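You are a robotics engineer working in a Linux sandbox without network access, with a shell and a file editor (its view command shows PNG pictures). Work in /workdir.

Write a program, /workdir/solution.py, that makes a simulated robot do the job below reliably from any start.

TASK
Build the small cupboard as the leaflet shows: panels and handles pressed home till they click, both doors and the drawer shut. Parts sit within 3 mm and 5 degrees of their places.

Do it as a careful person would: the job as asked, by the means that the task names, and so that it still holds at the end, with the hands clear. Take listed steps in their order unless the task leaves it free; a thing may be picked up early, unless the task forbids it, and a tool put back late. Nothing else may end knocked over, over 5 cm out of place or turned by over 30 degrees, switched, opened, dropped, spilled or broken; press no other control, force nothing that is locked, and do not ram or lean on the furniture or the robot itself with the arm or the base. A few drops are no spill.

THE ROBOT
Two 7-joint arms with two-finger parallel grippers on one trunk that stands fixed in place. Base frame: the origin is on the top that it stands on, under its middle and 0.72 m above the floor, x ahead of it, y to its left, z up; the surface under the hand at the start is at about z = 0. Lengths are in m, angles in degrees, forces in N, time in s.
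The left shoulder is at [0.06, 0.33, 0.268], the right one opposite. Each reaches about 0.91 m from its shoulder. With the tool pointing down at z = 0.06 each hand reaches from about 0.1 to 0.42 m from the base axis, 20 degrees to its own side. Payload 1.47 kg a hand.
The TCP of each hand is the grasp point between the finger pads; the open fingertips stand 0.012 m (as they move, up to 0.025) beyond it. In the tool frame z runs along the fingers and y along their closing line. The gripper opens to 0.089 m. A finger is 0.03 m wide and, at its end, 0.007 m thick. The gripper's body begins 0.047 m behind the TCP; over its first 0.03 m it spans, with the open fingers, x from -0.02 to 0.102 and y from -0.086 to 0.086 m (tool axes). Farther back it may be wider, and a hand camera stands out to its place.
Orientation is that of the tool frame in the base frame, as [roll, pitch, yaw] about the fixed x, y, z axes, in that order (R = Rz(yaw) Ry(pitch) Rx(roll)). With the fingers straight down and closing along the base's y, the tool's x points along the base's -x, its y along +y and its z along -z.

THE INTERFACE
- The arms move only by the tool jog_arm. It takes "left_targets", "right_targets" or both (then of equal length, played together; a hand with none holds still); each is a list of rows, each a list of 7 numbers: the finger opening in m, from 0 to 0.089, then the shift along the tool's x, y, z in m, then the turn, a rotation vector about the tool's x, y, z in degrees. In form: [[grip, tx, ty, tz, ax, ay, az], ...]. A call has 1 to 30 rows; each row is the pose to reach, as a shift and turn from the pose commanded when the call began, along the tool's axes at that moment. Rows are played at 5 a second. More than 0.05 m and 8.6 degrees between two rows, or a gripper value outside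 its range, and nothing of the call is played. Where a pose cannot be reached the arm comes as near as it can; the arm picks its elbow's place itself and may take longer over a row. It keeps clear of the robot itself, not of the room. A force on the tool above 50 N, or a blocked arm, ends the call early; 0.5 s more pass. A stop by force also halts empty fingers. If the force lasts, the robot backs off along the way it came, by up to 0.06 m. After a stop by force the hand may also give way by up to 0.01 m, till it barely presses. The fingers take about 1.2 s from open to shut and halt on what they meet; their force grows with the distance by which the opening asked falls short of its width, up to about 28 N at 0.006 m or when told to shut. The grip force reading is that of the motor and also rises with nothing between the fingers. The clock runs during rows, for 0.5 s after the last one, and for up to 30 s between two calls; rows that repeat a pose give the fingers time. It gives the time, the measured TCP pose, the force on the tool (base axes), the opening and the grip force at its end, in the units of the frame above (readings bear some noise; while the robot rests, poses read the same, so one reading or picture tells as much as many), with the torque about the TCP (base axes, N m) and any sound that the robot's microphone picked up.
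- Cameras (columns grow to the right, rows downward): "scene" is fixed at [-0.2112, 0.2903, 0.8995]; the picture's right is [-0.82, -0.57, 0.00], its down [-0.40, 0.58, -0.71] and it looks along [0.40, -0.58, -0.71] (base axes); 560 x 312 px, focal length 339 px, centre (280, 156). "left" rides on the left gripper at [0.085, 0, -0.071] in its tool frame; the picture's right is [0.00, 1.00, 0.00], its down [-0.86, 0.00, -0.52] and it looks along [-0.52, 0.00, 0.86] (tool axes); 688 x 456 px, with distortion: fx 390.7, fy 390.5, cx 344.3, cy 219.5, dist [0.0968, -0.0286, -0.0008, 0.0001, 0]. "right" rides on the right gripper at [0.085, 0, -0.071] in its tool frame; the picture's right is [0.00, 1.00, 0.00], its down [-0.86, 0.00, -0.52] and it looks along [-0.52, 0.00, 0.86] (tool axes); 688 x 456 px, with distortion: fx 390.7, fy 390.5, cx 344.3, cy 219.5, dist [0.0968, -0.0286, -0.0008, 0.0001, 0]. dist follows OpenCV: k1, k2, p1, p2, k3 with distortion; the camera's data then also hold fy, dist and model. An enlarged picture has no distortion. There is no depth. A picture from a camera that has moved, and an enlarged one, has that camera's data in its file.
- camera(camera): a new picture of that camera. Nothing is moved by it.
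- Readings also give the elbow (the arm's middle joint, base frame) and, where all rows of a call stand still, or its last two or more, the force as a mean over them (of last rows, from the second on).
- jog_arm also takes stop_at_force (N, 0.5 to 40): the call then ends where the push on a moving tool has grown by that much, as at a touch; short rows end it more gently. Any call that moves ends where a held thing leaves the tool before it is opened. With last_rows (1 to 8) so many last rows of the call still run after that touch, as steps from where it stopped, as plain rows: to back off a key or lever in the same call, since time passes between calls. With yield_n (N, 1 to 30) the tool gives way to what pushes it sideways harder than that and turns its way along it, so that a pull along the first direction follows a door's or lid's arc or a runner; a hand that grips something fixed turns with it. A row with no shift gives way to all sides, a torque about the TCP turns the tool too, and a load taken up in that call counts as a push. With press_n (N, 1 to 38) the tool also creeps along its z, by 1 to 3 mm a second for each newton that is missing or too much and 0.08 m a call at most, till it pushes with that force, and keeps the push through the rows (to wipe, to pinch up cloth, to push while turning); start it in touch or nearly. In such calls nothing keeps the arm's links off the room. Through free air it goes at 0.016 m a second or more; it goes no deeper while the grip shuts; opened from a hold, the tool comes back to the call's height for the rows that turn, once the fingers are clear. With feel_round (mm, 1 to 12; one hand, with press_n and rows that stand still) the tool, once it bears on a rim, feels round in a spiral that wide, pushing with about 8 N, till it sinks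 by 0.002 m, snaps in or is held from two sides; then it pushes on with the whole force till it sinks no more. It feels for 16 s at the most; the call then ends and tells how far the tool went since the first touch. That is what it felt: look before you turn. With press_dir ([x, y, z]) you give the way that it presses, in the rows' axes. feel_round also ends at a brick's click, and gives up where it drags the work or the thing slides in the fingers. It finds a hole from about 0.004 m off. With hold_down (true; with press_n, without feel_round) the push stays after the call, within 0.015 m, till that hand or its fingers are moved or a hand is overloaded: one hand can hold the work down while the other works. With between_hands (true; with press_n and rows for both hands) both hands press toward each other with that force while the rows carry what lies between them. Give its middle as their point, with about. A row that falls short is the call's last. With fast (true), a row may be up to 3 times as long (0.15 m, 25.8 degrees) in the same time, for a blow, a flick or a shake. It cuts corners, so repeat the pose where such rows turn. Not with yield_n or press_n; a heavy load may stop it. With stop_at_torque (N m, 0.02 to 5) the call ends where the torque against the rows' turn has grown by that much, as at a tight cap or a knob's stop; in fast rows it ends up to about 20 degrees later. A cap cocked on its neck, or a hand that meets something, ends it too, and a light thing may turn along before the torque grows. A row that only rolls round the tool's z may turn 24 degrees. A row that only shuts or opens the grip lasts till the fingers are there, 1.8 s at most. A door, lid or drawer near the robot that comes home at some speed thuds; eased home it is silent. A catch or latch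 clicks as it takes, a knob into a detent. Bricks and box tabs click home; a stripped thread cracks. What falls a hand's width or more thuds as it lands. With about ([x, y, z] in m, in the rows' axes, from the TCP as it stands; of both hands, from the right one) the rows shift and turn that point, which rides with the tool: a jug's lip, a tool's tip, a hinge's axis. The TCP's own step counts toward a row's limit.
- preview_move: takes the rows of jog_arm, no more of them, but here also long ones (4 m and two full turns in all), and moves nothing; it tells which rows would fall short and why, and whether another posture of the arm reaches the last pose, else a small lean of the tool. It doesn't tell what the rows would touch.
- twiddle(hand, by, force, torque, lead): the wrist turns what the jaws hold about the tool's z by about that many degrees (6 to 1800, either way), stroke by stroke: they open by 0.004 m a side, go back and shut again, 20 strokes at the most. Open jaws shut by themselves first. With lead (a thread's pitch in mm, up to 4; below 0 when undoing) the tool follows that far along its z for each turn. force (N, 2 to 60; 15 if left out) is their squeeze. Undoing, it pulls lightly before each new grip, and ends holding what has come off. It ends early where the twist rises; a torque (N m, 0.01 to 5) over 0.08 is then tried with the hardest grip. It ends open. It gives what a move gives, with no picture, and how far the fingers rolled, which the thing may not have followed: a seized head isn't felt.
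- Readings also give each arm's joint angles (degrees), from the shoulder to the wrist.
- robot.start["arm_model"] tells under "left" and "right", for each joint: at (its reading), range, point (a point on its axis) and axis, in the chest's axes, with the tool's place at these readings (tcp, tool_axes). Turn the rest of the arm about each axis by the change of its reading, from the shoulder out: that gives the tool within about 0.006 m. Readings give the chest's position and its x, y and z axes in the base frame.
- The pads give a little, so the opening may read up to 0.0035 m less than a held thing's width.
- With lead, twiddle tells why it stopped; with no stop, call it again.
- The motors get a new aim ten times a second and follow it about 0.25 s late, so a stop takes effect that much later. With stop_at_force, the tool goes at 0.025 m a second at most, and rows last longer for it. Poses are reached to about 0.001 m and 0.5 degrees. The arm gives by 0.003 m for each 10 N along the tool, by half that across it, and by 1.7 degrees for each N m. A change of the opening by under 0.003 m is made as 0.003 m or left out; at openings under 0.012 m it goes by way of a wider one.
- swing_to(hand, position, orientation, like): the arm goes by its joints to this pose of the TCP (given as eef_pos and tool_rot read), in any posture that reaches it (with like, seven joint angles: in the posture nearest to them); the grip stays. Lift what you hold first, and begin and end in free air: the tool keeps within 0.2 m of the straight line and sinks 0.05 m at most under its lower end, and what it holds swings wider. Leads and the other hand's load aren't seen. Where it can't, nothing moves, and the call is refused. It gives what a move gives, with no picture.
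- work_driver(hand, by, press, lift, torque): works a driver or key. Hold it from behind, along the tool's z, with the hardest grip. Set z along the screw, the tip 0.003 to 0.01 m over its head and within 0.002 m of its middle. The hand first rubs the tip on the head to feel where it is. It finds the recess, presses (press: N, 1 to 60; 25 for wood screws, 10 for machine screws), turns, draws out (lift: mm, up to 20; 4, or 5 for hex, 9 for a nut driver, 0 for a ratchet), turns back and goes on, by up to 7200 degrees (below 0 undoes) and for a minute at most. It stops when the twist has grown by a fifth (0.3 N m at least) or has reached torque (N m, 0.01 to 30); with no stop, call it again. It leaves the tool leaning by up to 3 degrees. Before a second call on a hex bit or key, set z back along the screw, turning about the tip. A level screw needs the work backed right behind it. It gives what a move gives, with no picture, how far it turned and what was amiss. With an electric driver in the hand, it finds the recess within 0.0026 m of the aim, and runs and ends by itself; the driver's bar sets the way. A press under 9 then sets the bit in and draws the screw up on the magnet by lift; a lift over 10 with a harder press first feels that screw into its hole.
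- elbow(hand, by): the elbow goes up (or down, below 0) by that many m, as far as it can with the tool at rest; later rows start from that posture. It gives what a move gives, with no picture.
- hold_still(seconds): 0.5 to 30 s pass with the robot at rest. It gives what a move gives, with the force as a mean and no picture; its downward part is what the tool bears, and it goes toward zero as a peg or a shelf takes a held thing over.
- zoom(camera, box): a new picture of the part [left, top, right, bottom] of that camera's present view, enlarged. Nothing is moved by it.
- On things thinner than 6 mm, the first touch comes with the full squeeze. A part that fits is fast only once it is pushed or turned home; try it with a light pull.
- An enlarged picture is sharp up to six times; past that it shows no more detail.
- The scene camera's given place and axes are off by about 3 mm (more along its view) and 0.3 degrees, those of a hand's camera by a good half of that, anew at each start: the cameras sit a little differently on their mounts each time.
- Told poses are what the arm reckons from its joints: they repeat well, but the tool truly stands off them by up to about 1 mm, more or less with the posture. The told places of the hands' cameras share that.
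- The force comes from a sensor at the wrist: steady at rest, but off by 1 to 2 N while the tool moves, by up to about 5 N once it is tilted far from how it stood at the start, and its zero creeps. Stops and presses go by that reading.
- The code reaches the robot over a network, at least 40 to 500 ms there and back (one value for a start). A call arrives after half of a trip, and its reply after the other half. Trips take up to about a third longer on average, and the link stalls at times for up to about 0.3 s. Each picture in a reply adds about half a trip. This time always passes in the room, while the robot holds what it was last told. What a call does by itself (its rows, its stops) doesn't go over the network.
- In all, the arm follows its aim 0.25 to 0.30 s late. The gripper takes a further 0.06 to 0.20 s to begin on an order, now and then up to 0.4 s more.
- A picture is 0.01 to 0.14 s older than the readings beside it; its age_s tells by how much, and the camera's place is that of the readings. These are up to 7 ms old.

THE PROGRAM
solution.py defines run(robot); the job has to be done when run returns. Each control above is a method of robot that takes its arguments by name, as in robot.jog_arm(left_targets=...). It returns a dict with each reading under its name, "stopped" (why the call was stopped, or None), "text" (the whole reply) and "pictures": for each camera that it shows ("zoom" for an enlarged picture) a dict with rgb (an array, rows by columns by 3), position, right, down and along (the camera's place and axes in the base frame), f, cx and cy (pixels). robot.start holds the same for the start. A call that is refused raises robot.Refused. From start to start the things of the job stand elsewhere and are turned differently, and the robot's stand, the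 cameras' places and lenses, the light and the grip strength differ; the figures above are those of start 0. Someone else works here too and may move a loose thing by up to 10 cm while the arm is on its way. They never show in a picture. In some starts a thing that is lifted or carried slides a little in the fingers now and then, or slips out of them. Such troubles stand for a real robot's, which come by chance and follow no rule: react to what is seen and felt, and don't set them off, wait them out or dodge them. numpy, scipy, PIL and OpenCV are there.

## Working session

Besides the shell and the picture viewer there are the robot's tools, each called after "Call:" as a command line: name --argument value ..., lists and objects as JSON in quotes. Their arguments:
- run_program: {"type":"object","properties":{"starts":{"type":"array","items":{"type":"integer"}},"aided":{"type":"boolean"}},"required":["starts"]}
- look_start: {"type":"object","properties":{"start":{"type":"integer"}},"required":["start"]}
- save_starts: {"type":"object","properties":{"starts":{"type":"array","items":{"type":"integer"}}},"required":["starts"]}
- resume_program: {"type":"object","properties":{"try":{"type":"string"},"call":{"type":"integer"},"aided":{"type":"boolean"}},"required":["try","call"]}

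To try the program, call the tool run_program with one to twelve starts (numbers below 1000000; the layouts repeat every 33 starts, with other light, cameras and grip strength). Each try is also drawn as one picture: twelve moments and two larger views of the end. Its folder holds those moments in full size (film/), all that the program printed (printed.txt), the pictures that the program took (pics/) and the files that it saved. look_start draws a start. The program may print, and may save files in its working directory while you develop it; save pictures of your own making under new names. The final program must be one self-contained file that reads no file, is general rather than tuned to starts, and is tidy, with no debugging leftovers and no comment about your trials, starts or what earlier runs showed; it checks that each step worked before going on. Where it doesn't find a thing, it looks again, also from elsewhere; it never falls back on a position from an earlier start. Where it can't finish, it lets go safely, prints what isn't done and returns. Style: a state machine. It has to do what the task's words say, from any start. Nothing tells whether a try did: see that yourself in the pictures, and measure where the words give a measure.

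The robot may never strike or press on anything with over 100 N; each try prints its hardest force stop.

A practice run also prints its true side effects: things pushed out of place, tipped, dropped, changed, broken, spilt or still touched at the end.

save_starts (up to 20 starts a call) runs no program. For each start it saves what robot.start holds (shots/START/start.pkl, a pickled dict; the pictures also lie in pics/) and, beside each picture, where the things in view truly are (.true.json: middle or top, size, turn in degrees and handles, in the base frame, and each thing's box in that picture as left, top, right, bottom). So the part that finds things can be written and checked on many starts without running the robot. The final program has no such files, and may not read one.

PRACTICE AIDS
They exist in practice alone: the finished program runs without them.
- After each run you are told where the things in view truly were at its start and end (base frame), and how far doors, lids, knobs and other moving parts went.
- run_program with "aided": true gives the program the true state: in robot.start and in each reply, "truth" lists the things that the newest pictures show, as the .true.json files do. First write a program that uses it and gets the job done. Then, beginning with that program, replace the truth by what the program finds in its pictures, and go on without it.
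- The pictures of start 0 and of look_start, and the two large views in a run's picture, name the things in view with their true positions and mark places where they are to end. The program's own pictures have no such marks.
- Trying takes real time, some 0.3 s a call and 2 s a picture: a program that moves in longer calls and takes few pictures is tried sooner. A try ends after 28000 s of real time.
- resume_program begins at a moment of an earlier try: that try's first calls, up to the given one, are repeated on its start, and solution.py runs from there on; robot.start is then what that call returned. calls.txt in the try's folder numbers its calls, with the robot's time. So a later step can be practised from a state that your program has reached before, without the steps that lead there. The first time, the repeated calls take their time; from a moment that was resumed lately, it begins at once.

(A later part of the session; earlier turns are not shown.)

View /workdir/dev/m.png

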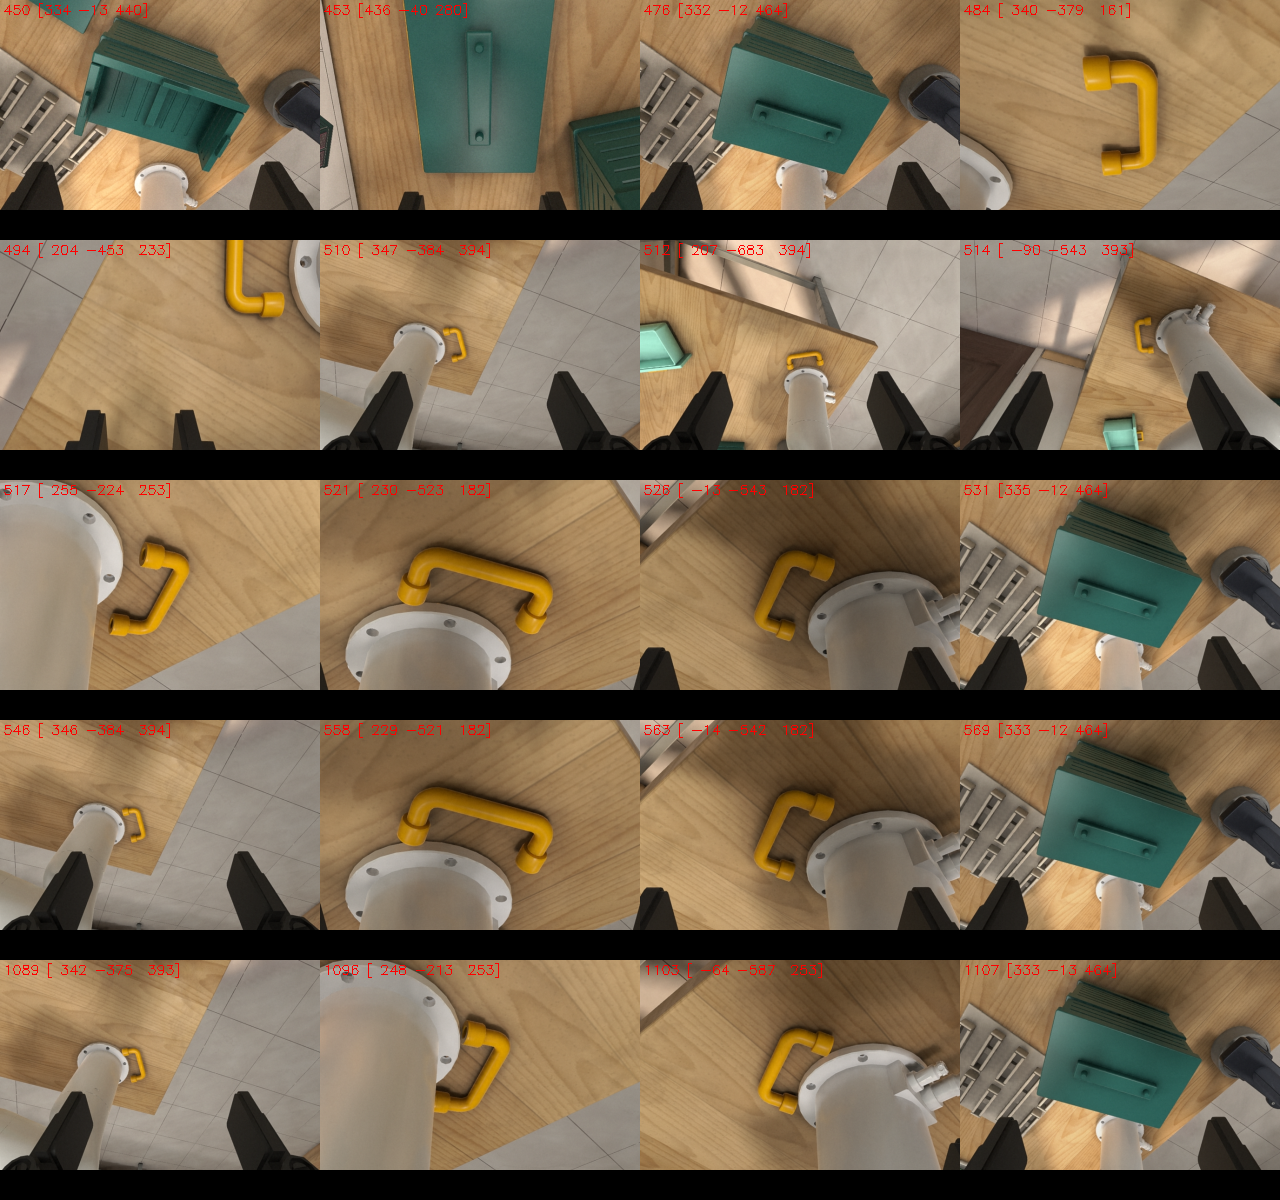

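```bash
cd /workdir && cat src/07_sight.py
```

```text
# ---------------------------------------------------------------- finding things

BOARDS = (PLINTH, SHELF, TOP)
ROUGH = (6, 3, 2)
CELL = 10 * MM
SEEN = 0.62
ALL_SIDES = (20, 110, 200, 290)
FRONT = (290, 250, 320, 220)
FROM_ABOVE = ((31.15, 0), (12, 0), (45, 0.02), (45, 0.12))
FROM_ASIDE = ((55, 0.03), (55, 0.12), (45, 0.04), (45, 0.14), (35, 0.1))
IN_POCKET = (0.2, 0.15, 0, 0.5, 0, 0.15)
IN_HAND = (0.7, 0.1, 1.0, 0, 1.3, 0)
SWINGING = solids_of(box(89, (-100, -47), (23, 198), "dark"))       # where doors and drawer may stand ajar


def square(centre, half):
    return centre[:2] + half * np.array(list(product(BOTH, BOTH)))


class Sight(World):
    """Finds the things with the hand cameras and keeps track of them."""

    def __init__(self, robot):
        super().__init__(robot)
        self.table = self.bare = self.insert = self.cupboard = None

    # ---- the first look over the table

    def overview(self, height=0.6, offset=0):
        """Pictures of the whole table within reach, from above. A camera's first one shows its shut fingers,
        whose black sets the colour balance."""
        views = []
        for arm, azimuths in ((self.left, (-40, 5)), (self.right, (50, 5, -40, -85))):
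            for azimuth in np.add(azimuths, offset):
                with suppress(Trouble):
                    self.spread(arm, 0 if arm.lens.balance is None else WIDE)
                    self.travel(arm, looking(around(arm, azimuth, 0.375), height, azimuth, -3))
                    views.append(self.view(arm))
        if not views:
            raise Trouble("the table cannot be looked over")
        return views

    def map_room(self, views):
        """Finds the table's outline, its bare wood and the leaflet."""
        grid = ground((-0.3, -1.1), (1.1, 0.9), CELL / 2)
        wood = cv2.morphologyEx(np.uint8(evidence(views, "wood", grid) > 0.5), cv2.MORPH_OPEN, np.ones((7, 7)))
        hull = ConvexHull(grid[wood > 0][:, :2])
        self.table = hull.points[hull.vertices]
        inland = np.max(np.insert(grid[..., :2], 2, 1, axis=2) @ hull.equations.T, 2) < -0.04
        self.bare = grid[::2, ::2], wood[::2, ::2]
        white = np.uint8((evidence(views, "grey", grid) > 0) & inland)
        found = [(0.3, None)]
        for contour in cv2.findContours(white, cv2.RETR_EXTERNAL, cv2.CHAIN_APPROX_SIMPLE)[0]:
            ring = np.array([grid[i, j] for j, i in cv2.approxPolyDP(cv2.convexHull(contour), 3, True)[:, 0]])
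            for a, b in zip(ring, np.roll(ring, -1, 0)):
                if np.linalg.norm(b - a) > 0.3 and np.cross(b - a, a)[2] > 0:
                    guess = flat(*(a + b)[:2] / 2, np.degrees(np.arctan2(*(b - a)[1::-1]))) @ LEAFLET_REST
                    found.append(fit(LEAFLET.shape, guess, views, MAST, reaches=(24, 12, 6, 4))[::-1])
        leaflet = max(found, key=by_merit)[1]
        wall = self.table[:, 0].max() / MM + 30
        self.fixed = np.vstack([TABLE, solids_of(box((wall, wall + 500), 2000, (0, 2000)))])
        if leaflet is not None:
            self.things.append(Thing(LEAFLET, leaflet))
            back = leaflet @ shift(z=0.282) @ turn("x", 40)
            self.fixed = np.vstack([self.fixed, moved(solids_of(box(210, (0, 3), (-282, 0))), back)])
            self.floor = 0.15

    def candidates(self, kinds, views, region, without=(), count=3, rests=None, reaches=ROUGH):
        """The likeliest things of these kinds in a region of the table, the best first, each with its merit."""
        others, found = self.blockers(*without), []
        doubt = 0.03 if all(view.lens.calibrated for view in views) else 0.2
        for kind in kinds:
            guesses = [guess for rest in rests or kind.rests()
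                       for guess in search(kind.shape, rest, views, region, others, count)]
            for score, guess in sorted(guesses, key=by_merit, reverse=True)[:2 * count]:
                if score > 0.3:
                    pose, share = fit(kind.shape, guess, views, others, (1, 1, doubt, 0, 0, 1), reaches=reaches)
                    merit = (score + share + agreement(kind.shape, pose, views, others, 0.6)) / 3
                    found.append((merit, Thing(kind, shift(z=(guess - pose)[2, 3]) @ pose)))
        return sorted(found, key=by_merit, reverse=True)

    def count(self, kind):
        return sum(thing.kind is kind for thing in self.things)

    def vacant(self, thing):
        return all(clearance(thing.solids, other.solids) > -3 * MM for other in self.standing([thing]))

    def survey(self, attempt):
        """Looks the table over, and tells the names of the parts that are still missing."""
        views = self.overview(0.6 - 0.04 * attempt, 12 * attempt * (-1) ** attempt)
        if not self.count(LEAFLET):
            self.map_room(views)
        upright = [np.eye(4)]
        if self.insert is None:
            for merit, rack in self.candidates([FULL_RACK], views, self.table, (), 2, upright)[:1]:
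                if merit > 0.5:
                    self.insert = Thing(INSERT, rack.pose)
                    self.things += [self.insert] + [Thing(kind, rack.pose @ pocket, pocket) for kind, pocket in POCKETS]
        for kind, number in ((DRAWER, 1), (HANDLE, 1), (CLIP, 2)):
            if self.count(kind) < number:
                rests = None if attempt or kind is HANDLE else upright
                for merit, thing in self.candidates([kind], views, self.table, (), 4 * number, rests):
                    if merit > 0.48 and self.count(kind) < number and self.vacant(thing):
                        self.things.append(thing)
        boards = []
        for merit, board in self.candidates([PLAIN_BOARD], views, self.table, (), 10, upright):
            if merit > 0.45 and self.vacant(board):
                self.things.append(board)
                boards.append(board)
        for board in boards:
            if not all(map(self.count, BOARDS)):
                with suppress(Trouble):
                    self.recognise(board)
        self.things = [thing for thing in self.things if thing.kind is not PLAIN_BOARD]
        self.cupboard = next((thing for thing in self.things if thing.kind is PLINTH), None)
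        grid, bare = self.bare
        for thing in self.things:
            if thing.kind.grasps and thing.pocket is None:
                bare[distances(grid.reshape(-1, 3), thing.solids).min(1).reshape(bare.shape) < 0.03] = 1
        wanted = [*RACKED, *BOARDS, DRAWER, HANDLE, CLIP, CLIP]
        return sorted({kind.name for kind in wanted if self.count(kind) < wanted.count(kind)})

    def recognise(self, board):
        """Looks at a board from one side after the other, until it is plain which it is and how it lies."""
        views = []
        for vantage in self.vantages(board)[:3]:
            views.append(self.look(*vantage, board.surroundings(0.035)))
            found = self.candidates(BOARDS, views, square(board.middle, 0.03), [board], 2, [np.eye(4)], (5, 2.5, 1.2))
            if not found or found[0][0] < 0.5:
                return
            merit, best = found[0]
            rivals = [m for m, rival in found if rival.kind is not best.kind or gap(rival.pose, best.pose)[1] > 20]
            if merit > max(0.85 - 0.05 * len(views), 0.06 + max(rivals, default=0)) and not self.count(best.kind):
                board.kind, board.pose = best.kind, best.pose
                return

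    # ---- close looks

    def vantages(self, thing, arms=None, distance=None, sides=ALL_SIDES):
        """Arms and poses for a close look at a thing from these sides, the easiest first."""
        corners = thing.corners
        target, slants = np.r_[thing.middle[:2], max(corners[:, 2].max() - 0.03, 0.01)], FROM_ABOVE
        if sides is FRONT and target[2] > 0.15:
            target, slants = thing.middle, FROM_ASIDE
        distance = distance or np.clip(0.14 + 0.8 * np.ptp(corners[:, :2], axis=0).max(), 0.2, 0.31)
        screens, found = self.blockers(thing), []
        for arm, side in product(arms or self.arms, sides):
            obstacles, hand = self.obstacles(arm, planning=True), arm.hand() if arm.load else hand_solids(WIDE)
            poses = [looking(target, distance + more, yaw_of(thing.pose) + side, tilt) for tilt, more in slants]
            flaws = [(tilt != slants[0][0]) + 3 * (hidden(corners, (pose @ CAMERA)[:3, 3], screens).mean() > 0.7)
                     for pose, (tilt, _) in zip(poses, slants)]
            for flaw, pose in sorted(zip(flaws, poses), key=by_merit):
                chain = clearance(moved(hand, pose), obstacles) > 0.02 and self.follow(arm, [pose], hand, obstacles)
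                if chain:
                    effort = np.abs(chain[0] - arm.joints).max() / 200 + strain(chain[0]) + flaw
                    found.append((effort + (abs(side % 180 - 90) > 45), arm, pose, chain[0]))
                    break
        return [entry[1:] for entry in sorted(found, key=by_merit)]

    def go_looking(self, arm, pose, joints):
        if not arm.load:
            self.spread(arm, WIDE)
        self.travel(arm, pose, joints)

    def look(self, arm, pose, joints, points=None):
        self.go_looking(arm, pose, joints)
        return self.view(arm, points)

    def circle(self, vantages, points=None, count=3):
        """Pictures from several of these vantages, all by the arm that has the most of them."""
        arms, views = [arm for arm, _, _ in vantages], []
        best = max(arms, key=lambda arm: min(arms.count(arm), count), default=None)
        for vantage in sorted([v for v in vantages if v[0] is best][:count], key=lambda vantage: vantage[2][6]):
            with suppress(Trouble):
                views.append(self.look(*vantage, points))
        return best, views

    def blockers(self, *without):
        """The solids that may hide things: of the other things, and of fingers that hold something."""
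        fingers = [moved(finger_solids(arm.width)[:4], arm.pose) for arm in self.arms if arm.load]
        return np.vstack([MAST, *fingers, *[thing.solids for thing in self.things if thing not in without]])

    def whole(self, thing):
        """A thing's shape, the insert's with what stands in it, and the solids of all else."""
        if thing is not self.insert:
            return thing.kind.shape, self.blockers(thing)
        racked = [other for other in self.standing() if other.pocket is not None]
        members = [(other.kind, other.pocket) for other in racked if not other.lost]
        return joined([(INSERT, np.eye(4))] + members, 6), self.blockers(thing, *racked)

    def note(self, thing, pose, arm=None):
        """Takes a new pose for a thing, and for what stands in its pockets."""
        for other in self.things:
            if thing is self.insert and other.pocket is not None:
                other.pose = pose @ inverse(thing.pose) @ other.pose
        thing.pose, thing.seen_by, thing.lost = pose, arm, False

    def calibrate(self, arm):
        """Finds how the camera sits on its mount, from pictures of one board from all sides."""
        options = [(self.vantages(thing, [arm]), thing) for thing in self.standing()
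                   if thing is self.cupboard or thing.kind in BOARDS]
        vantages, thing = max(options, key=lambda option: (min(len(option[0]), 3), option[1] is self.cupboard))
        views = self.circle(vantages, thing.corners, 4)[1]
        if len(views) > 1:
            shape, others = self.whole(thing)
            pose, share = fit(shape, thing.pose, views, others, reaches=(8, 5, 3, 2, 1, 0.6), calibrate=True)
            if share < 0.6:
                arm.lens.mount[:] = 0
                self.find(thing)
                raise Trouble(f"the {thing.kind.name} was not where it had been")
            self.note(thing, pose, arm if thing is self.cupboard else None)
        arm.lens.calibrated = True

    def observe(self, thing, arm, enough=SEEN):
        """Fits a thing to a new picture from where the hand is. Gives the picture if it matches well enough."""
        handed = self.other(arm).holds(thing)
        view = self.view(arm, thing.surroundings(0.035 if handed else 0.003 if thing.seen_by else 0.015))
        shape, others = self.whole(thing)
        if handed:
            merit, pose = locate(shape, thing.pose, [view], others, IN_HAND, self.other(arm).pose @ mm(z=15))
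        elif thing.pocket is None:
            merit, pose = locate(shape, thing.pose, [view], others)
            if merit < SEEN and thing is self.cupboard:
                merit, pose = locate(shape, thing.pose, [view], np.vstack([others, moved(SWINGING, thing.pose)]))
        else:
            upright = self.insert.pose @ thing.pocket
            merit, pose = locate(shape, upright, [view], others, IN_POCKET, upright)
        if merit > SEEN:
            self.note(thing, pose, arm)
        return view if merit > enough else None

    def inspect(self, thing, vantages):
        """Measures where a thing stands from one of the first vantages, and gives the picture."""
        for arm, pose, joints in vantages[:3]:
            self.go_looking(arm, pose, joints)
            if view := self.observe(thing, arm):
                return view
        thing.lost = True
        raise Trouble(f"the {thing.kind.name} is not where it was")

    # ---- things that were moved or dropped

    def find(self, thing):
        """Searches for a thing that is not where it was: close by first, then over the whole table."""
        last, bulky = thing.pose, thing in (self.cupboard, self.insert)
        thing.pocket = thing.seen_by = None
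        shape, others = self.whole(thing)
        last = settled(shape, last, others)
        for attempt in range(4):
            if attempt < 2:
                spot = Thing(PLAIN_BOARD, flat(*last[:2, 3], 45 * attempt))
                views = self.circle(self.vantages(spot, distance=0.45 + 0.1 * attempt))[1]
                guesses = views and [pinpoint(shape, last, 0.25 + 0.15 * attempt, views, others, bulky)]
            else:
                views = self.overview(0.68 - 0.04 * attempt, 12 * (attempt - 2))
                found = self.candidates([thing.kind], views, self.table, [thing], 3, [np.eye(4)] if bulky else None)
                guesses = [(merit - 0.3 * gap(guess.pose, last)[0], guess.pose) for merit, guess in found[:4]]
            if any(merit > 0.4 and self.confirm(thing, pose, bulky) for merit, pose in guesses):
                return
            self.note(thing, last)
            thing.lost = True
        raise Impasse(f"the {thing.kind.name} is not to be found")

    def confirm(self, thing, guess, upright):
        """Looks closely from several sides at where a thing seems to be, and tells whether it is there."""
        self.note(thing, guess)
        arm, views = self.circle(self.vantages(thing), thing.surroundings(0.03))
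        if not views:
            return False
        kind, (shape, others) = thing.kind, self.whole(thing)
        merit, pose = pinpoint(shape, guess, 0.06, views, others, upright)
        thing.pocket = self.pocket_at(kind, pose)
        if thing.pocket is None and not upright:
            leaning = merit - 0.2 / len(views), pose
            merit, pose = max(leaning, lying(kind, apply(pose, shape.middle), views, others), key=by_merit)
        self.note(thing, pose, arm)
        for twin in self.standing([thing]):
            if twin.kind is kind and np.linalg.norm(twin.middle - thing.middle) < 15 * MM:
                return False
        return merit > SEEN - (0.15 if upright else 0.05)

    def pocket_at(self, kind, pose):
        """The frame of the pocket in which a part stands at this pose, or None."""
        return next((pocket for pocket in pockets_for(kind)
                     if np.all(np.less(gap(self.insert.pose @ pocket, pose), (6 * MM, 15)))), None)
```

```bash
cd /workdir && cat src/04_parts.py src/06_world.py
```

```text
# ---------------------------------------------------------------- the parts

MAKESHIFT = 3       # grasps from this cost on serve only to pick up what lies badly


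@dataclass(eq=False)
class Grasp:
    """Where the tool stands on a part, and the part's width between the fingers."""
    tool: np.ndarray
    width: float
    opening: float
    cost: float

    def missed(self, width):
        """Whether fingers that have shut to this width hold something else, or nothing."""
        return abs(width - self.width) > min(3 * MM, self.width / 2)


def grasps(point, down, closing, width, bite, tilts=(0,), cost=0.0, room=24):
    """Grasps at a point of a part (mm). The fingers come along `down`, tilted about their closing
    line and `room` wider than the part, and their tips pass the point by `bite`."""
    upright = frame(np.array(point) * MM, np.array([np.cross(closing, down), closing, down]).T)
    width *= MM
    result = []
    for flip, tilt in product((0, 180), tilts):
        slope = np.tan(np.radians(tilt))
        aside = np.clip(bite * (1 / slope - slope) / 2, -8, 8) if tilt else 0
        corner = shift(15.5 * MM * np.sign(tilt), 0, -fingertips(width))
        tool = upright @ turn("z", flip) @ shift(-aside * MM, 0, bite * MM) @ turn("y", tilt) @ corner
        result.append(Grasp(tool, width, min(width + room * MM, WIDE), cost + abs(tilt) / 25))
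    return result


def tipping(closing, width, ways, limits):
    """Grasps in which the fingers stay within two limits (mm) along two ways, so that a small part can be
    taken as it lies on the one side and be put down on the other."""
    ways, result = np.array(ways), []
    for shares in ((1, 0.7), (0.7, 1)):
        down = unit(shares @ ways)
        point = np.linalg.pinv(ways) @ (limits - 16 * np.abs(ways @ np.cross(closing, down)))
        result += grasps(point, down, closing, width, 0, cost=MAKESHIFT, room=16)
    return result


class Kind:
    """A kind of thing: its shape, its grasps, and the turns that leave it the same."""

    def __init__(self, name, shape, holds=(), twins=()):
        self.name, self.shape, self.twins = name, shape, [np.eye(4), *twins]
        self.grasps = [g for g in holds if clearance(moved(hand_solids(g.opening), g.tool), shape.solids) > 0]

    def rests(self, margin=0.15):
        """The ways in which it can lie on the table, with this margin against toppling."""
        solids = self.shape.solids
        centre = np.average(solids[:, :3], 0, np.prod(solids[:, 12:15] + solids[:, 15:16], 1))
        points, result = self.shape.extent, []
        for *normal, offset in ConvexHull(points).equations:
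            rest = shift(z=-offset) @ frame(rotation=Rotation.align_vectors([-UP], [normal])[0].as_matrix())
            placed, middle = apply(rest, points), apply(rest, centre)
            sides = ConvexHull(placed[placed[:, 2] < 0.7 * MM, :2], qhull_options="QJ").equations
            steady = -np.max(sides @ [*middle[:2], 1]) > margin * middle[2]
            if steady and all(rest[2, :3] @ (other @ twin)[2, :3] < 0.985 for other in result for twin in self.twins):
                result.append(rest)
        return result

    def laid(self, rest, point, yaw):
        """The pose in which it rests with its middle over a point."""
        return flat(*point[:2], yaw) @ frame(-apply(rest, self.shape.middle) * [1, 1, 0]) @ rest


@cache
def spare_grasps(kind):
    """Grasps all around a part's main piece, for when it lies so badly that none of its own fits."""
    solids, result = kind.shape.solids, []
    middle, axes, half = solids[0, :3] / MM, solids[0, 3:12].reshape(3, 3), (solids[0, 12:15] + solids[0, 15]) / MM
    for (i, j, k), s, bite in product(permutations(range(3)), BOTH, (9, 18)):
        for along in between(-half[k], half[k], 14) if half[i] < 30 else ():
            result += grasps(middle - s * half[j] * axes[j] + along * axes[k], s * axes[j], axes[i], 2 * half[i],
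                             bite, (*LEANS, -65, 65), MAKESHIFT + 18 / bite, 12)
    return [g for g in result if clearance(moved(hand_solids(g.width + 2 * MM), g.tool), solids) > 0
            and clearance(moved(hand_solids(g.opening), g.tool), solids) > 0]


X, Y, Z = np.eye(3)
BOTH = (-1, 1)
LEANS = (0, -25, 25, -45, 45)
HALF_TURN = [turn("z", 180)]


def slots(back, side):
    return ([hole(s * back, 52, 22, 8.3, 2.85) for s in BOTH]
            + [hole(s * 82, t * side, 22, 2.85, 8.3) for s in BOTH for t in BOTH])


def by_faces(half):
    """Grasps on a panel's faces, over its lower edge or the lower part of a side edge."""
    edges = (((0, 0, 0), Z), ((half, 0, 16), -X), ((-half, 0, 16), X))
    return [g for point, down in edges for g in grasps(point, down, Y, 10, 20, LEANS, cost=MAKESHIFT, room=16)]


def by_edges(thickness):
    """Grasps on a board's faces, over each of its edges."""
    return [g for s in BOTH for x, y, down in ((90, 0, -X), (55, 60, -Y), (-55, 60, -Y))
            for g in grasps((x * s, y * s, thickness / 2), down * s, Z, thickness, 20, LEANS[:3], MAKESHIFT, 16)]


def panel(name, half, height, tabs):
    shape = Shape(box(half, 5, (0, height)), box(15, 2.5, (height - 1, height + 8)),
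                  *[box((s * tabs - 8, s * tabs + 8), 2.5, (-8, 1)) for s in BOTH])
    holds = grasps((0, 0, height), -Z, Y, 10, 34, LEANS[:3])
    holds += [g for s in BOTH for g in grasps((28 * s, 0, height), -Z, Y, 10, 30, LEANS, cost=0.8, room=16)]
    for s in BOTH:
        holds += grasps((0, 0, height + 17.5), s * Y, X, 30, 3.5, cost=MAKESHIFT, room=14)
        holds += [g for t in BOTH for g in grasps((tabs * t, 0, -17.5), s * Y, X, 16, 3.5, cost=MAKESHIFT, room=14)]
    return Kind(name, shape, holds + by_faces(half), HALF_TURN)


def door(name, s):
    """A door whose hinge is towards s times x."""
    shape = Shape(box((-42 * s, 37 * s), 5, (0, 93.4)), box((-42 * s, -35.7 * s), 5, (92, 99.4)),
                  box((1.2 * s, 37 * s), 5, (92, 99.4)), rod((37 * s, 0, 0.5), (37 * s, 0, 99.4), 5),
                  rod((37 * s, 0, -7), (37 * s, 0, 106.5), 2.85),
                  box((-36.5 * s, 30.7 * s), (-5.3, -4), (7.3, 76.8), "pink", 0.2), pitch=3)
    holds = grasps((0, 0, 99.4), -Z, Y, 10, 36, LEANS[:3])
    holds += [g for t in BOTH for g in grasps((22 * t, 0, 99.4), -Z, Y, 10, 34, LEANS[3:], cost=0.8, room=16)]
    for t in BOTH:
        holds += [g for z in (22, 72) for g in grasps((0, 0, z), t * Y, X, 84, 3.7, LEANS[:3], cost=MAKESHIFT)]
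        holds += grasps((-38.85 * s, 0, 111), t * Y, X, 6.3, 3.5, cost=MAKESHIFT, room=14)
    return Kind(name, shape, holds + by_faces(42))


def yellow(*arguments):
    return box(*arguments, "yellow", 0.5)


PLINTH = Kind("plinth", Shape(box(90, 60, (0, 22)), box(16, (-47.5, -43.5), (21, 27)), *slots(56, 28),
                              *[hole(s * 80, -53, 22, 3.3, 3.3) for s in BOTH]),
              grasps((0, -45.5, 25), -Z, Y, 4, 2, LEANS[:3]))
SHELF = Kind("shelf", Shape(box(90, 60, (0, 22)), box(6, (-33, 40), (21, 30)), *slots(36, 17)),
             grasps((0, 0, 26), -Z, X, 12, 3, LEANS[:3]) + by_edges(22))
TOP = Kind("top", Shape(box(90, 60, (0, 14)), box(50, 11, (13, 24)), yellow(86, (-60.7, -59), (4, 10)),
                        *[rod((s * 40, 0, 20), (s * 40, 0, 32), 3.8) for s in BOTH]),
           grasps((0, 0, 19), -Z, Y, 22, 4, LEANS[:3]) + by_edges(14))
PLAIN_BOARD = Kind("board", Shape(box(90, 60, (0, 20))), (), HALF_TURN)
TALL_BACK = panel("tall back", 87, 100, 56)
TALL_SIDE = panel("tall side", 45.5, 100, 28)
LOW_BACK = panel("low back", 87, 55, 36)
LOW_SIDE = panel("low side", 45.5, 55, 17)
LEFT_DOOR, RIGHT_DOOR = door("left door", -1), door("right door", 1)
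CLIP = Kind("door handle",
            Shape(yellow(18, 8.1, (13, 18)), *[yellow(18, (5.4 * s, 8.1 * s), (0, 14)) for s in BOTH],
                  yellow(15, (-23, -19), (0, 5.3)), *[yellow((11 * s, 15 * s), (-22, -7), (0, 5.3)) for s in BOTH],
                  pitch=2),
            grasps((0, 0, 12), -Z, Y, 16.2, 5, LEANS)
            + [g for down in (-Z, Z, Y) for g in grasps((0, 0, 9), down, X, 36, 6, LEANS, cost=1)]
            + [g for s in BOTH for z, closing, width in ((22.5, Y, 16.2), (9, Z, 18))
               for g in grasps((0, 0, z), s * X, closing, width, 0, cost=MAKESHIFT, room=16)]
            + [g for s in BOTH for g in tipping(Y, 16.2, (-Z, s * X), (-6.5, 16.5))]
            + [g for s in BOTH for g in tipping(X, 36, (Y, s * Z), (6.8, 9 * s + 7.7))]
            + tipping(X, 36, (Z, (0, -0.65, 0.76)), (16.7, 17.5)))
HANDLE = Kind("carrying handle",
              Shape(rod((-31, 0, 34.2), (31, 0, 34.2), 5.9, "yellow"),
                    *[rod((40 * s, 0, 0), (40 * s, 0, 13.3), 8.9, "yellow") for s in BOTH],
                    *[rod((40 * s, 0, 6), (40 * s, 0, 27), 5.9, "yellow") for s in BOTH],
                    *[rod((40 * s, 0, 27), (32 * s, 0, 34.5), 5.9, "yellow") for s in BOTH], pitch=2),
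              grasps((0, 0, 34.2), -Z, Y, 12, 9, LEANS[:3])
              + [g for s in BOTH for _, down, closing in [turn("x", 7.2 * s)[:3, :3].T]
                 for g in grasps((0, 0, 34.2), s * down, closing, 12, 4.8, LEANS[:3], room=16)],
              HALF_TURN)
DRAWER = Kind("drawer",
              Shape(box(87, (0, 8), (0, 54.3)), box(75.5, (7, 104.5), (12, 16), bevel=2),
                    box(75, (102, 104.5), (13, 52)), *[box((73.5 * s, 76 * s), (7, 103.5), (13, 52)) for s in BOTH],
                    *[box((60 * s, 68 * s), (7, 98), (0, 13)) for s in BOTH],
                    yellow(25.5, (-19.5, -14), (25, 30.5)),
                    *[yellow((20 * s, 25.5 * s), (-18, 1), (25, 30.5)) for s in BOTH]),
              grasps((0, 4, 43), -Z, Y, 8, 10.5, LEANS[:3], room=16)
              + [g for s in BOTH for g in grasps((74.75 * s, 70, 43), -Z, X, 2.5, 10.5, LEANS, MAKESHIFT, room=16)]
              + [g for down in (-Z, Z, Y) for g in grasps((0, -17, 28), down, X, 51, 6, LEANS, cost=MAKESHIFT)])
LEAFLET = Kind("leaflet", Shape(box(210, (0, 3), (0, 282), "paper"), pitch=12))
LEAFLET_REST = turn("x", -20)

POCKETS = [(TALL_BACK, 0, 110), (TALL_SIDE, -62, 55), (TALL_SIDE, 62, 55), (LEFT_DOOR, -62, 0),
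           (RIGHT_DOOR, 62, 0), (LOW_BACK, 0, -55), (LOW_SIDE, -62, -110), (LOW_SIDE, 62, -110)]
POCKETS = [(kind, mm(x, y, 16)) for kind, x, y in POCKETS]
RACKED = [kind for kind, _ in POCKETS]
DOORS = (LEFT_DOOR, RIGHT_DOOR)
INSERT = Kind("insert", Shape(box(122.8, 128.6, (0, 8), "grey"), *[
    piece.moved(shift(*pocket[:2, 3])) for kind, pocket in POCKETS for half in [kind.shape.bounds[1, 0] / MM]
    for piece in (box(half + 6.5, 12, (7, 26.4), "grey"), hole(0, 0, 26.4, half + 1.3, 6.4, "grey"))], pitch=8))


def pockets_for(kind):
    """All the frames in the insert in which a part can stand. The long pockets have a pad where a low
    side has its tabs."""
    length = kind.shape.bounds[1, 0] - MM if kind in RACKED else np.inf
    return [pocket @ twin for own, pocket in POCKETS for twin in (np.eye(4), *HALF_TURN)
            if length < own.shape.bounds[1, 0] and not (kind is LOW_SIDE and own in (TALL_BACK, LOW_BACK))]


def joined(members, pitch=4.0):
    """One shape of several (kind, frame) pairs."""
    return Shape(*[piece.moved(T) for kind, T in members for piece in kind.shape.pieces], pitch=pitch)


FULL_RACK = Kind("rack", joined([(INSERT, np.eye(4))] + POCKETS, pitch=6))


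# ---------------------------------------------------------------- the room, and moving about in it

MAST = solids_of(rod((0, 0, -50), (0, 0, 20), 45),
                 *[rod((-20 * k, 0, 100 * k), (-20 * k - 35, 0, 100 * k + 175), 28) for k in range(7)])
OPEN = 0.04


@dataclass(eq=False)
class Thing:
    """Something on the table. `pocket` is its frame in the insert while it stands there."""
    kind: Kind
    pose: np.ndarray
    pocket: np.ndarray = None
    lost: bool = False
    seen_by: Arm = None

    @property
    def solids(self):
        return moved(self.kind.shape.solids, self.pose)

    @property
    def corners(self):
        return apply(self.pose, self.kind.shape.corners)

    @property
    def middle(self):
        return apply(self.pose, self.kind.shape.middle)

    def surroundings(self, margin):
        return self.corners + margin * unit(self.corners - self.middle)


@dataclass
class Load:
    """A thing in the hand; `seat` is its frame in the tool's, `origin` where it was taken from."""
    thing: Thing
    grasp: Grasp
    seat: np.ndarray
    origin: np.ndarray


def looking(target, distance, azimuth, tilt=31.15):
    """The tool's pose for a camera that looks at the target from the given side."""
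    camera = frame(target) @ turn("z", azimuth) @ turn("y", tilt) @ shift(z=distance)
    return camera @ turn("x", 180) @ turn("z", 90) @ inverse(CAMERA)


def around(arm, azimuth, distance):
    """A point on the table, by its bearing and distance from an arm's base."""
    return apply(flat(*arm.shoulder[:2], azimuth), (distance, 0, 0))


class World:
    """The arms and the things around them. Plans and makes moves that touch nothing."""

    def __init__(self, robot):
        self.arms = self.left, self.right = Arm(robot, "left"), Arm(robot, "right")
        self.things = []
        self.fixed = TABLE
        self.floor = 0.27
        self.random = np.random.default_rng(0)
        self.parked = {}
        for arm, azimuth in zip(self.arms, (150, -150)):
            aside = frame(around(arm, azimuth, 0.38) + 0.3 * UP) @ turn("z", azimuth + 180) @ DOWN
            self.parked[arm] = arm.postures(aside)[0]

    def other(self, arm):
        return self.left if arm is self.right else self.right

    def standing(self, without=()):
        return [thing for thing in self.things if thing not in without and not any(a.holds(thing) for a in self.arms)]

    def obstacles(self, arm, without=(), planning=False):
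        """All that an arm has to avoid. For planning, the other arm counts as parked unless it presents its load."""
        other = self.other(arm)
        joints = self.parked[other] if planning and not other.presenting else other.joints
        hand = moved(other.hand(), other.frames(joints)[7])
        robot = grown(np.vstack([MAST, other.links(joints), hand[:HAND_SIZE]]), SELF_GAP)
        load = [] if any(map(other.holds, without)) else [hand[HAND_SIZE:]]
        return np.vstack([self.fixed, robot, *load, *[thing.solids for thing in self.standing(without)]])

    def view(self, arm, points=None):
        """A picture from where the hand is: of these points, or of all that its camera sees."""
        other = self.other(arm)
        fingers = np.vstack([moved(finger_solids(each.width), each.pose) for each in (arm, other)])
        bodies = np.vstack([MAST, arm.links(arm.joints)[:3], other.links(other.joints), moved(PALM, other.pose)])
        if points is not None:
            rays = np.linspace((arm.pose @ CAMERA)[:3, 3], (points[:, None] + points) / 2, 16).reshape(-1, 3)
            bodies = bodies[distances(rays, bodies).min(0) < 0.015]
        return View(arm.picture(points), arm.lens, fingers, bodies)

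    def follow(self, arm, poses, hand, obstacles, like=None, caution=1.0):
        """Joint angles that take the arm through these poses in one posture with its links clear, or None."""
        choices = cache(lambda k: arm.postures(poses[k]))
        for first in choices(0)[:12] if like is None else nearest(choices(0), like, 60)[:6]:
            chain = [first]
            while len(chain) < len(poses) and len(following := nearest(choices(len(chain)), chain[-1], 45)):
                chain.append(following[0])
            if len(chain) == len(poses) and arm.fits(np.array(chain), hand, obstacles, caution):
                return chain
        return None

    def way_out(self, arm, pose, joints, obstacles):
        """Poses that lead from a pose up, and away from a shoulder, till the hand is in the open; and the
        posture there."""
        hand, poses = arm.hand(), [pose]
        away = min([(pose[:3, 3] - each.shoulder) * [1, 1, 0] for each in self.arms], key=np.linalg.norm)
        for _ in range(14):
            solids = moved(hand, poses[-1])
            low, room = lowest(solids) < self.floor, clearance(solids, obstacles, OPEN + MM)
            if not low and room > OPEN and arm.fits(joints, hand, obstacles, 2):
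                break
            ways = (UP, unit(away)) if low or np.linalg.norm(away) > 0.25 else (unit(away), UP)
            for following in (frame(0.025 * way) @ poses[-1] for way in ways):
                if (clearance(moved(hand, following), obstacles) > min(room - MM, 3 * MM)
                        and (chain := self.follow(arm, [following], hand, obstacles, joints, 0.7))):
                    poses, joints = poses + [following], chain[0]
                    break
            else:
                break
        return poses, joints

    def route(self, arm, end, obstacles):
        """Postures through which the arm can swing to the given one. Except close to the two ends, the
        hand stays above all low things and well away from the others."""
        hand, start = arm.hand(), arm.joints
        ends = arm.frames(np.array([start, end]))[7]
        lows, ceiling = [lowest(moved(hand, pose)) for pose in ends], ends[:, 2, 3].max() + 0.25
        caution = next((c for c in (1.6, 1.2, 0.8) if arm.fits(np.array([start, end]), hand, obstacles, c + 0.2)), 0.3)

        def free(a, b):
            joints = np.linspace(a, b, int(np.max(np.abs(b - a) / [3, 3, 3, 3, 5, 5, 10])) + 2)[1:]
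            tools = arm.frames(joints)[7]
            if tools[:, 2, 3].max() > ceiling:
                return False
            away = np.linalg.norm(tools[:, None, :3, 3] - ends[:, :3, 3], axis=2)
            solids = grown(moved(hand, tools), np.repeat(np.minimum(0.3 * away.min(1), 0.8 * OPEN), len(hand)))
            tools[:, 2, 3] -= np.minimum(self.floor, np.min(lows + 0.4 * away, 1)) - 0.015
            return (lowest(moved(hand, tools)) > 0 and clearance(solids, obstacles, MM) > 0
                    and arm.fits(joints, hand, obstacles, caution))

        trees = [[start]], [[end]]
        tips = [tree[0] for tree in trees]
        for attempt in range(600):
            if len(tips) == 2 and free(tips[0][-1], tips[1][-1]):
                stops, way = tips[0] + tips[1][::-1], [start]
                while len(stops) > 1:
                    stops = stops[next((k for k in range(len(stops) - 1, 1, -1) if free(stops[0], stops[k])), 1):]
                    way.append(stops[0])
                return way
            detour = self.random.normal([0, -1, 0, 0, 0, 0, 0], [1, 0.7, 0.7, 1, 1, 1, 1]) * min(8 + attempt, 45)
            if attempt < 120:       # these detours keep the tool's tilt
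                detour[2], detour[4], detour[5] = 0, 0, -detour[1] - detour[3]
            halfway = start + self.random.uniform() * (end - start)
            if attempt > 20 and attempt % 3 == 0:
                halfway[1:6], detour = self.parked[arm][1:6], detour / 2
            if attempt > 60 and attempt % 3 == 1:
                halfway, detour = min(trees, key=len)[-1][-1], detour / 3
            if attempt == 200:
                caution, ceiling = min(caution, 1.0), np.inf
            target = np.clip(halfway + detour, *arm.limits)
            tips = []
            for tree in trees:
                branch = min(tree, key=lambda branch: np.abs(branch[-1] - target).sum())
                steps = (branch[-1] + share * (target - branch[-1]) for share in (1, 0.5, 0.2))
                if (step := next((step for step in steps if free(branch[-1], step)), None)) is not None:
                    tree.append(branch + [step])
                    tips.append(tree[-1])
        raise Trouble(f"the {arm.side} arm finds no free way")

    def travel(self, arm, goal, like=None, alone=True):
        """Takes the hand to the goal: straight if that is near and free, else up, over and down."""
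        if alone and not self.other(arm).presenting:
            self.park(self.other(arm))
        obstacles, hand = self.obstacles(arm), arm.hand()
        distance, angle = gap(arm.aim, goal)
        if distance < 0.16 and angle < 35 and (like is None or np.abs(like - arm.joints).max() < 45):
            way = line(arm.aim, goal)
            if clearance(moved(hand, way), obstacles) > 0.004 and self.follow(arm, way, hand, obstacles, arm.joints):
                return arm.slide(goal)
        if not (chain := (self.follow(arm, [goal], hand, obstacles, like)
                          or self.follow(arm, [goal], hand, obstacles, like, 0.5))):
            raise Trouble(f"the {arm.side} arm cannot get there")
        coming, end = self.way_out(arm, goal, chain[0], obstacles)
        if leaving := self.way_out(arm, arm.aim, arm.joints, obstacles)[0][1:]:
            arm.trace(leaving)
        for _ in range(3):
            if (all(arm.swing(joints, coming[-1] if joints is end else None)
                    for joints in self.route(arm, end, obstacles)[1:])
                    or arm.aim is coming[-1] and self.follow(arm, coming[::-1], hand, obstacles, arm.joints, 0.5)):
                return arm.trace(coming[-2::-1]) if len(coming) > 1 else None
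        raise Trouble(f"the {arm.side} arm does not take the planned posture")

    def spread(self, arm, opening):
        """Sets the empty fingers, after backing out of a spot that is too tight for that."""
        obstacles = self.obstacles(arm)
        if abs(opening - arm.opening) > MM and clearance(moved(hand_solids(opening), arm.aim), obstacles) < 0.012:
            arm.trace(self.way_out(arm, arm.aim, arm.joints, obstacles)[0])
        arm.grip(opening)

    def park(self, arm):
        """Puts an arm aside, if need be after the other one."""
        if np.abs(arm.joints - self.parked[arm]).max() > 20:
            for mover in (arm, self.other(arm), arm):
                with suppress(Trouble):
                    self.travel(mover, mover.frames(self.parked[mover])[7], self.parked[mover], alone=False)
                    if mover is arm:
                        return
            raise Trouble(f"the {arm.side} arm cannot get out of the way")
```

```bash
cd /workdir && cat dev/state.py dev/t38.py dev/sim.py; ls runs/033_start211/*.pkl runs/036_start277/*.pkl
```

```text
exec(open('/workdir/dev/lg.py').read().split("if __name__")[0])
import io,os,traceback
H=open('/workdir/dev/hooks.py').read()
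class Spy: pass
exec(H[H.index('def _ids'):H.index('_choose=')])
def state(run,call):
    r=FakeRobot(0); b=Builder(r); load_state(b,r,glob.glob(f'/workdir/runs/{run}*/state_{call}.pkl')[0]); return b
# t38.py RUN CALL : rescue offers
exec(open('/workdir/dev/state.py').read())
t=time.time()
for k in (TALL_BACK,TALL_SIDE,LOW_SIDE,LEFT_DOOR,SHELF,TOP,CLIP,HANDLE,DRAWER): print(k.name,len(spare_grasps(k)),'%.1f'%(time.time()-t),end='; ')
for run,call in zip(sys.argv[1::2],sys.argv[2::2]):
    b=state(run,call); part=min([t for t in b.things if t.kind is b.step.kind],key=lambda t:t.pocket is not None); t=time.time()
    down=[g for g in spare_grasps(part.kind) if (part.pose@g.tool)[2,2]<0]; H=b.holds(part,part.pose,among=down); others=b.blockers(part)
    O=[(c-0.5*(r:=clearance(moved(hand_solids(g.opening),part.pose@g.tool@BACKING),others,.006))/MM,r*1000,a.side,np.int32(g.tool[:3,3]*1000),np.round((part.pose@g.tool)[:3,2],1)) for (a,g),(c,q) in H.items()]
    print('\n',len(down),len(H),'%.1fs'%(time.time()-t)); [print(o) for o in sorted(O,key=by_merit)[:4]]
# sim.py RUN CALL [nsteps]: kinematic dry run from a checkpoint
exec(open('/workdir/dev/dry.py').read().split("if __name__=='__main__':\n    for n")[0])
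import io
H=open('/workdir/dev/hooks.py').read()
class Spy: pass
exec(H[H.index('def _ids'):H.index('_choose=')])
def sim(run,call):
    r=Sim(0); b=Dry(r); load_state(b,r,glob.glob(f'/workdir/runs/{run}*/state_{call}.pkl')[0]); b.robot=r; r.bind(b); b.out=''; b.dropped=set(); b.views=0; b.slow=0
    for a in b.arms: a.robot=r
    return b
def go(b,n=1):
    k=len(b.done)+n; state=b.choose
    while state and len(b.done)<k:
        try: state=state()
        except (Trouble,Slip) as t:
            print('Trouble',t,'|',' > '.join(f.name for f in traceback.extract_tb(sys.exc_info()[2])[1:])); b.tb=sys.exc_info()[2]; b.troubles[len(b.done)]+=t.weight
            if b.move: b.failures[b.move.thing,b.move.arm,b.move.grasp]+=1
            state=b.recover if b.troubles[len(b.done)]<6 else None
    print(b.out,b.robot.notes)
if __name__=='__main__' and len(sys.argv)>2: go(sim(*sys.argv[1:3]),*map(int,sys.argv[3:]))
runs/033_start211/log.pkl
runs/033_start211/state_111.pkl
runs/033_start211/state_114.pkl
runs/033_start211/state_137.pkl
runs/033_start211/state_140.pkl
runs/033_start211/state_162.pkl
runs/033_start211/state_166.pkl
runs/033_start211/state_190.pkl
runs/033_start211/state_194.pkl
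runs/033_start211/state_204.pkl
runs/033_start211/state_235.pkl
runs/033_start211/state_238.pkl
runs/033_start211/state_255.pkl
runs/033_start211/state_284.pkl
runs/033_start211/state_287.pkl
runs/033_start211/state_312.pkl
runs/033_start211/state_315.pkl
runs/033_start211/state_337.pkl
runs/033_start211/state_340.pkl
runs/033_start211/state_348.pkl
runs/033_start211/state_35.pkl
runs/033_start211/state_350.pkl
runs/033_start211/state_375.pkl
runs/033_start211/state_378.pkl
runs/033_start211/state_384.pkl
runs/033_start211/state_386.pkl
runs/033_start211/state_409.pkl
runs/033_start211/state_412.pkl
runs/033_start211/state_438.pkl
runs/033_start211/state_441.pkl
runs/033_start211/state_463.pkl
runs/033_start211/state_492.pkl
runs/033_start211/state_495.pkl
runs/033_start211/state_503.pkl
runs/033_start211/state_609.pkl
runs/033_start211/state_613.pkl
runs/033_start211/state_62.pkl
runs/033_start211/state_664.pkl
runs/033_start211/state_688.pkl
runs/033_start211/state_692.pkl
runs/033_start211/state_82.pkl
runs/033_start211/state_86.pkl
runs/036_start277/log.pkl
runs/036_start277/state_118.pkl
runs/036_start277/state_121.pkl
runs/036_start277/state_167.pkl
runs/036_start277/state_170.pkl
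runs/036_start277/state_172.pkl
runs/036_start277/state_201.pkl
runs/036_start277/state_204.pkl
runs/036_start277/state_257.pkl
runs/036_start277/state_260.pkl
runs/036_start277/state_281.pkl
runs/036_start277/state_285.pkl
runs/036_start277/state_316.pkl
runs/036_start277/state_319.pkl
runs/036_start277/state_337.pkl
runs/036_start277/state_35.pkl
runs/036_start277/state_350.pkl
runs/036_start277/state_369.pkl
runs/036_start277/state_372.pkl
runs/036_start277/state_62.pkl
runs/036_start277/state_84.pkl
runs/036_start277/state_87.pkl
runs/036_start277/state_99.pkl
```

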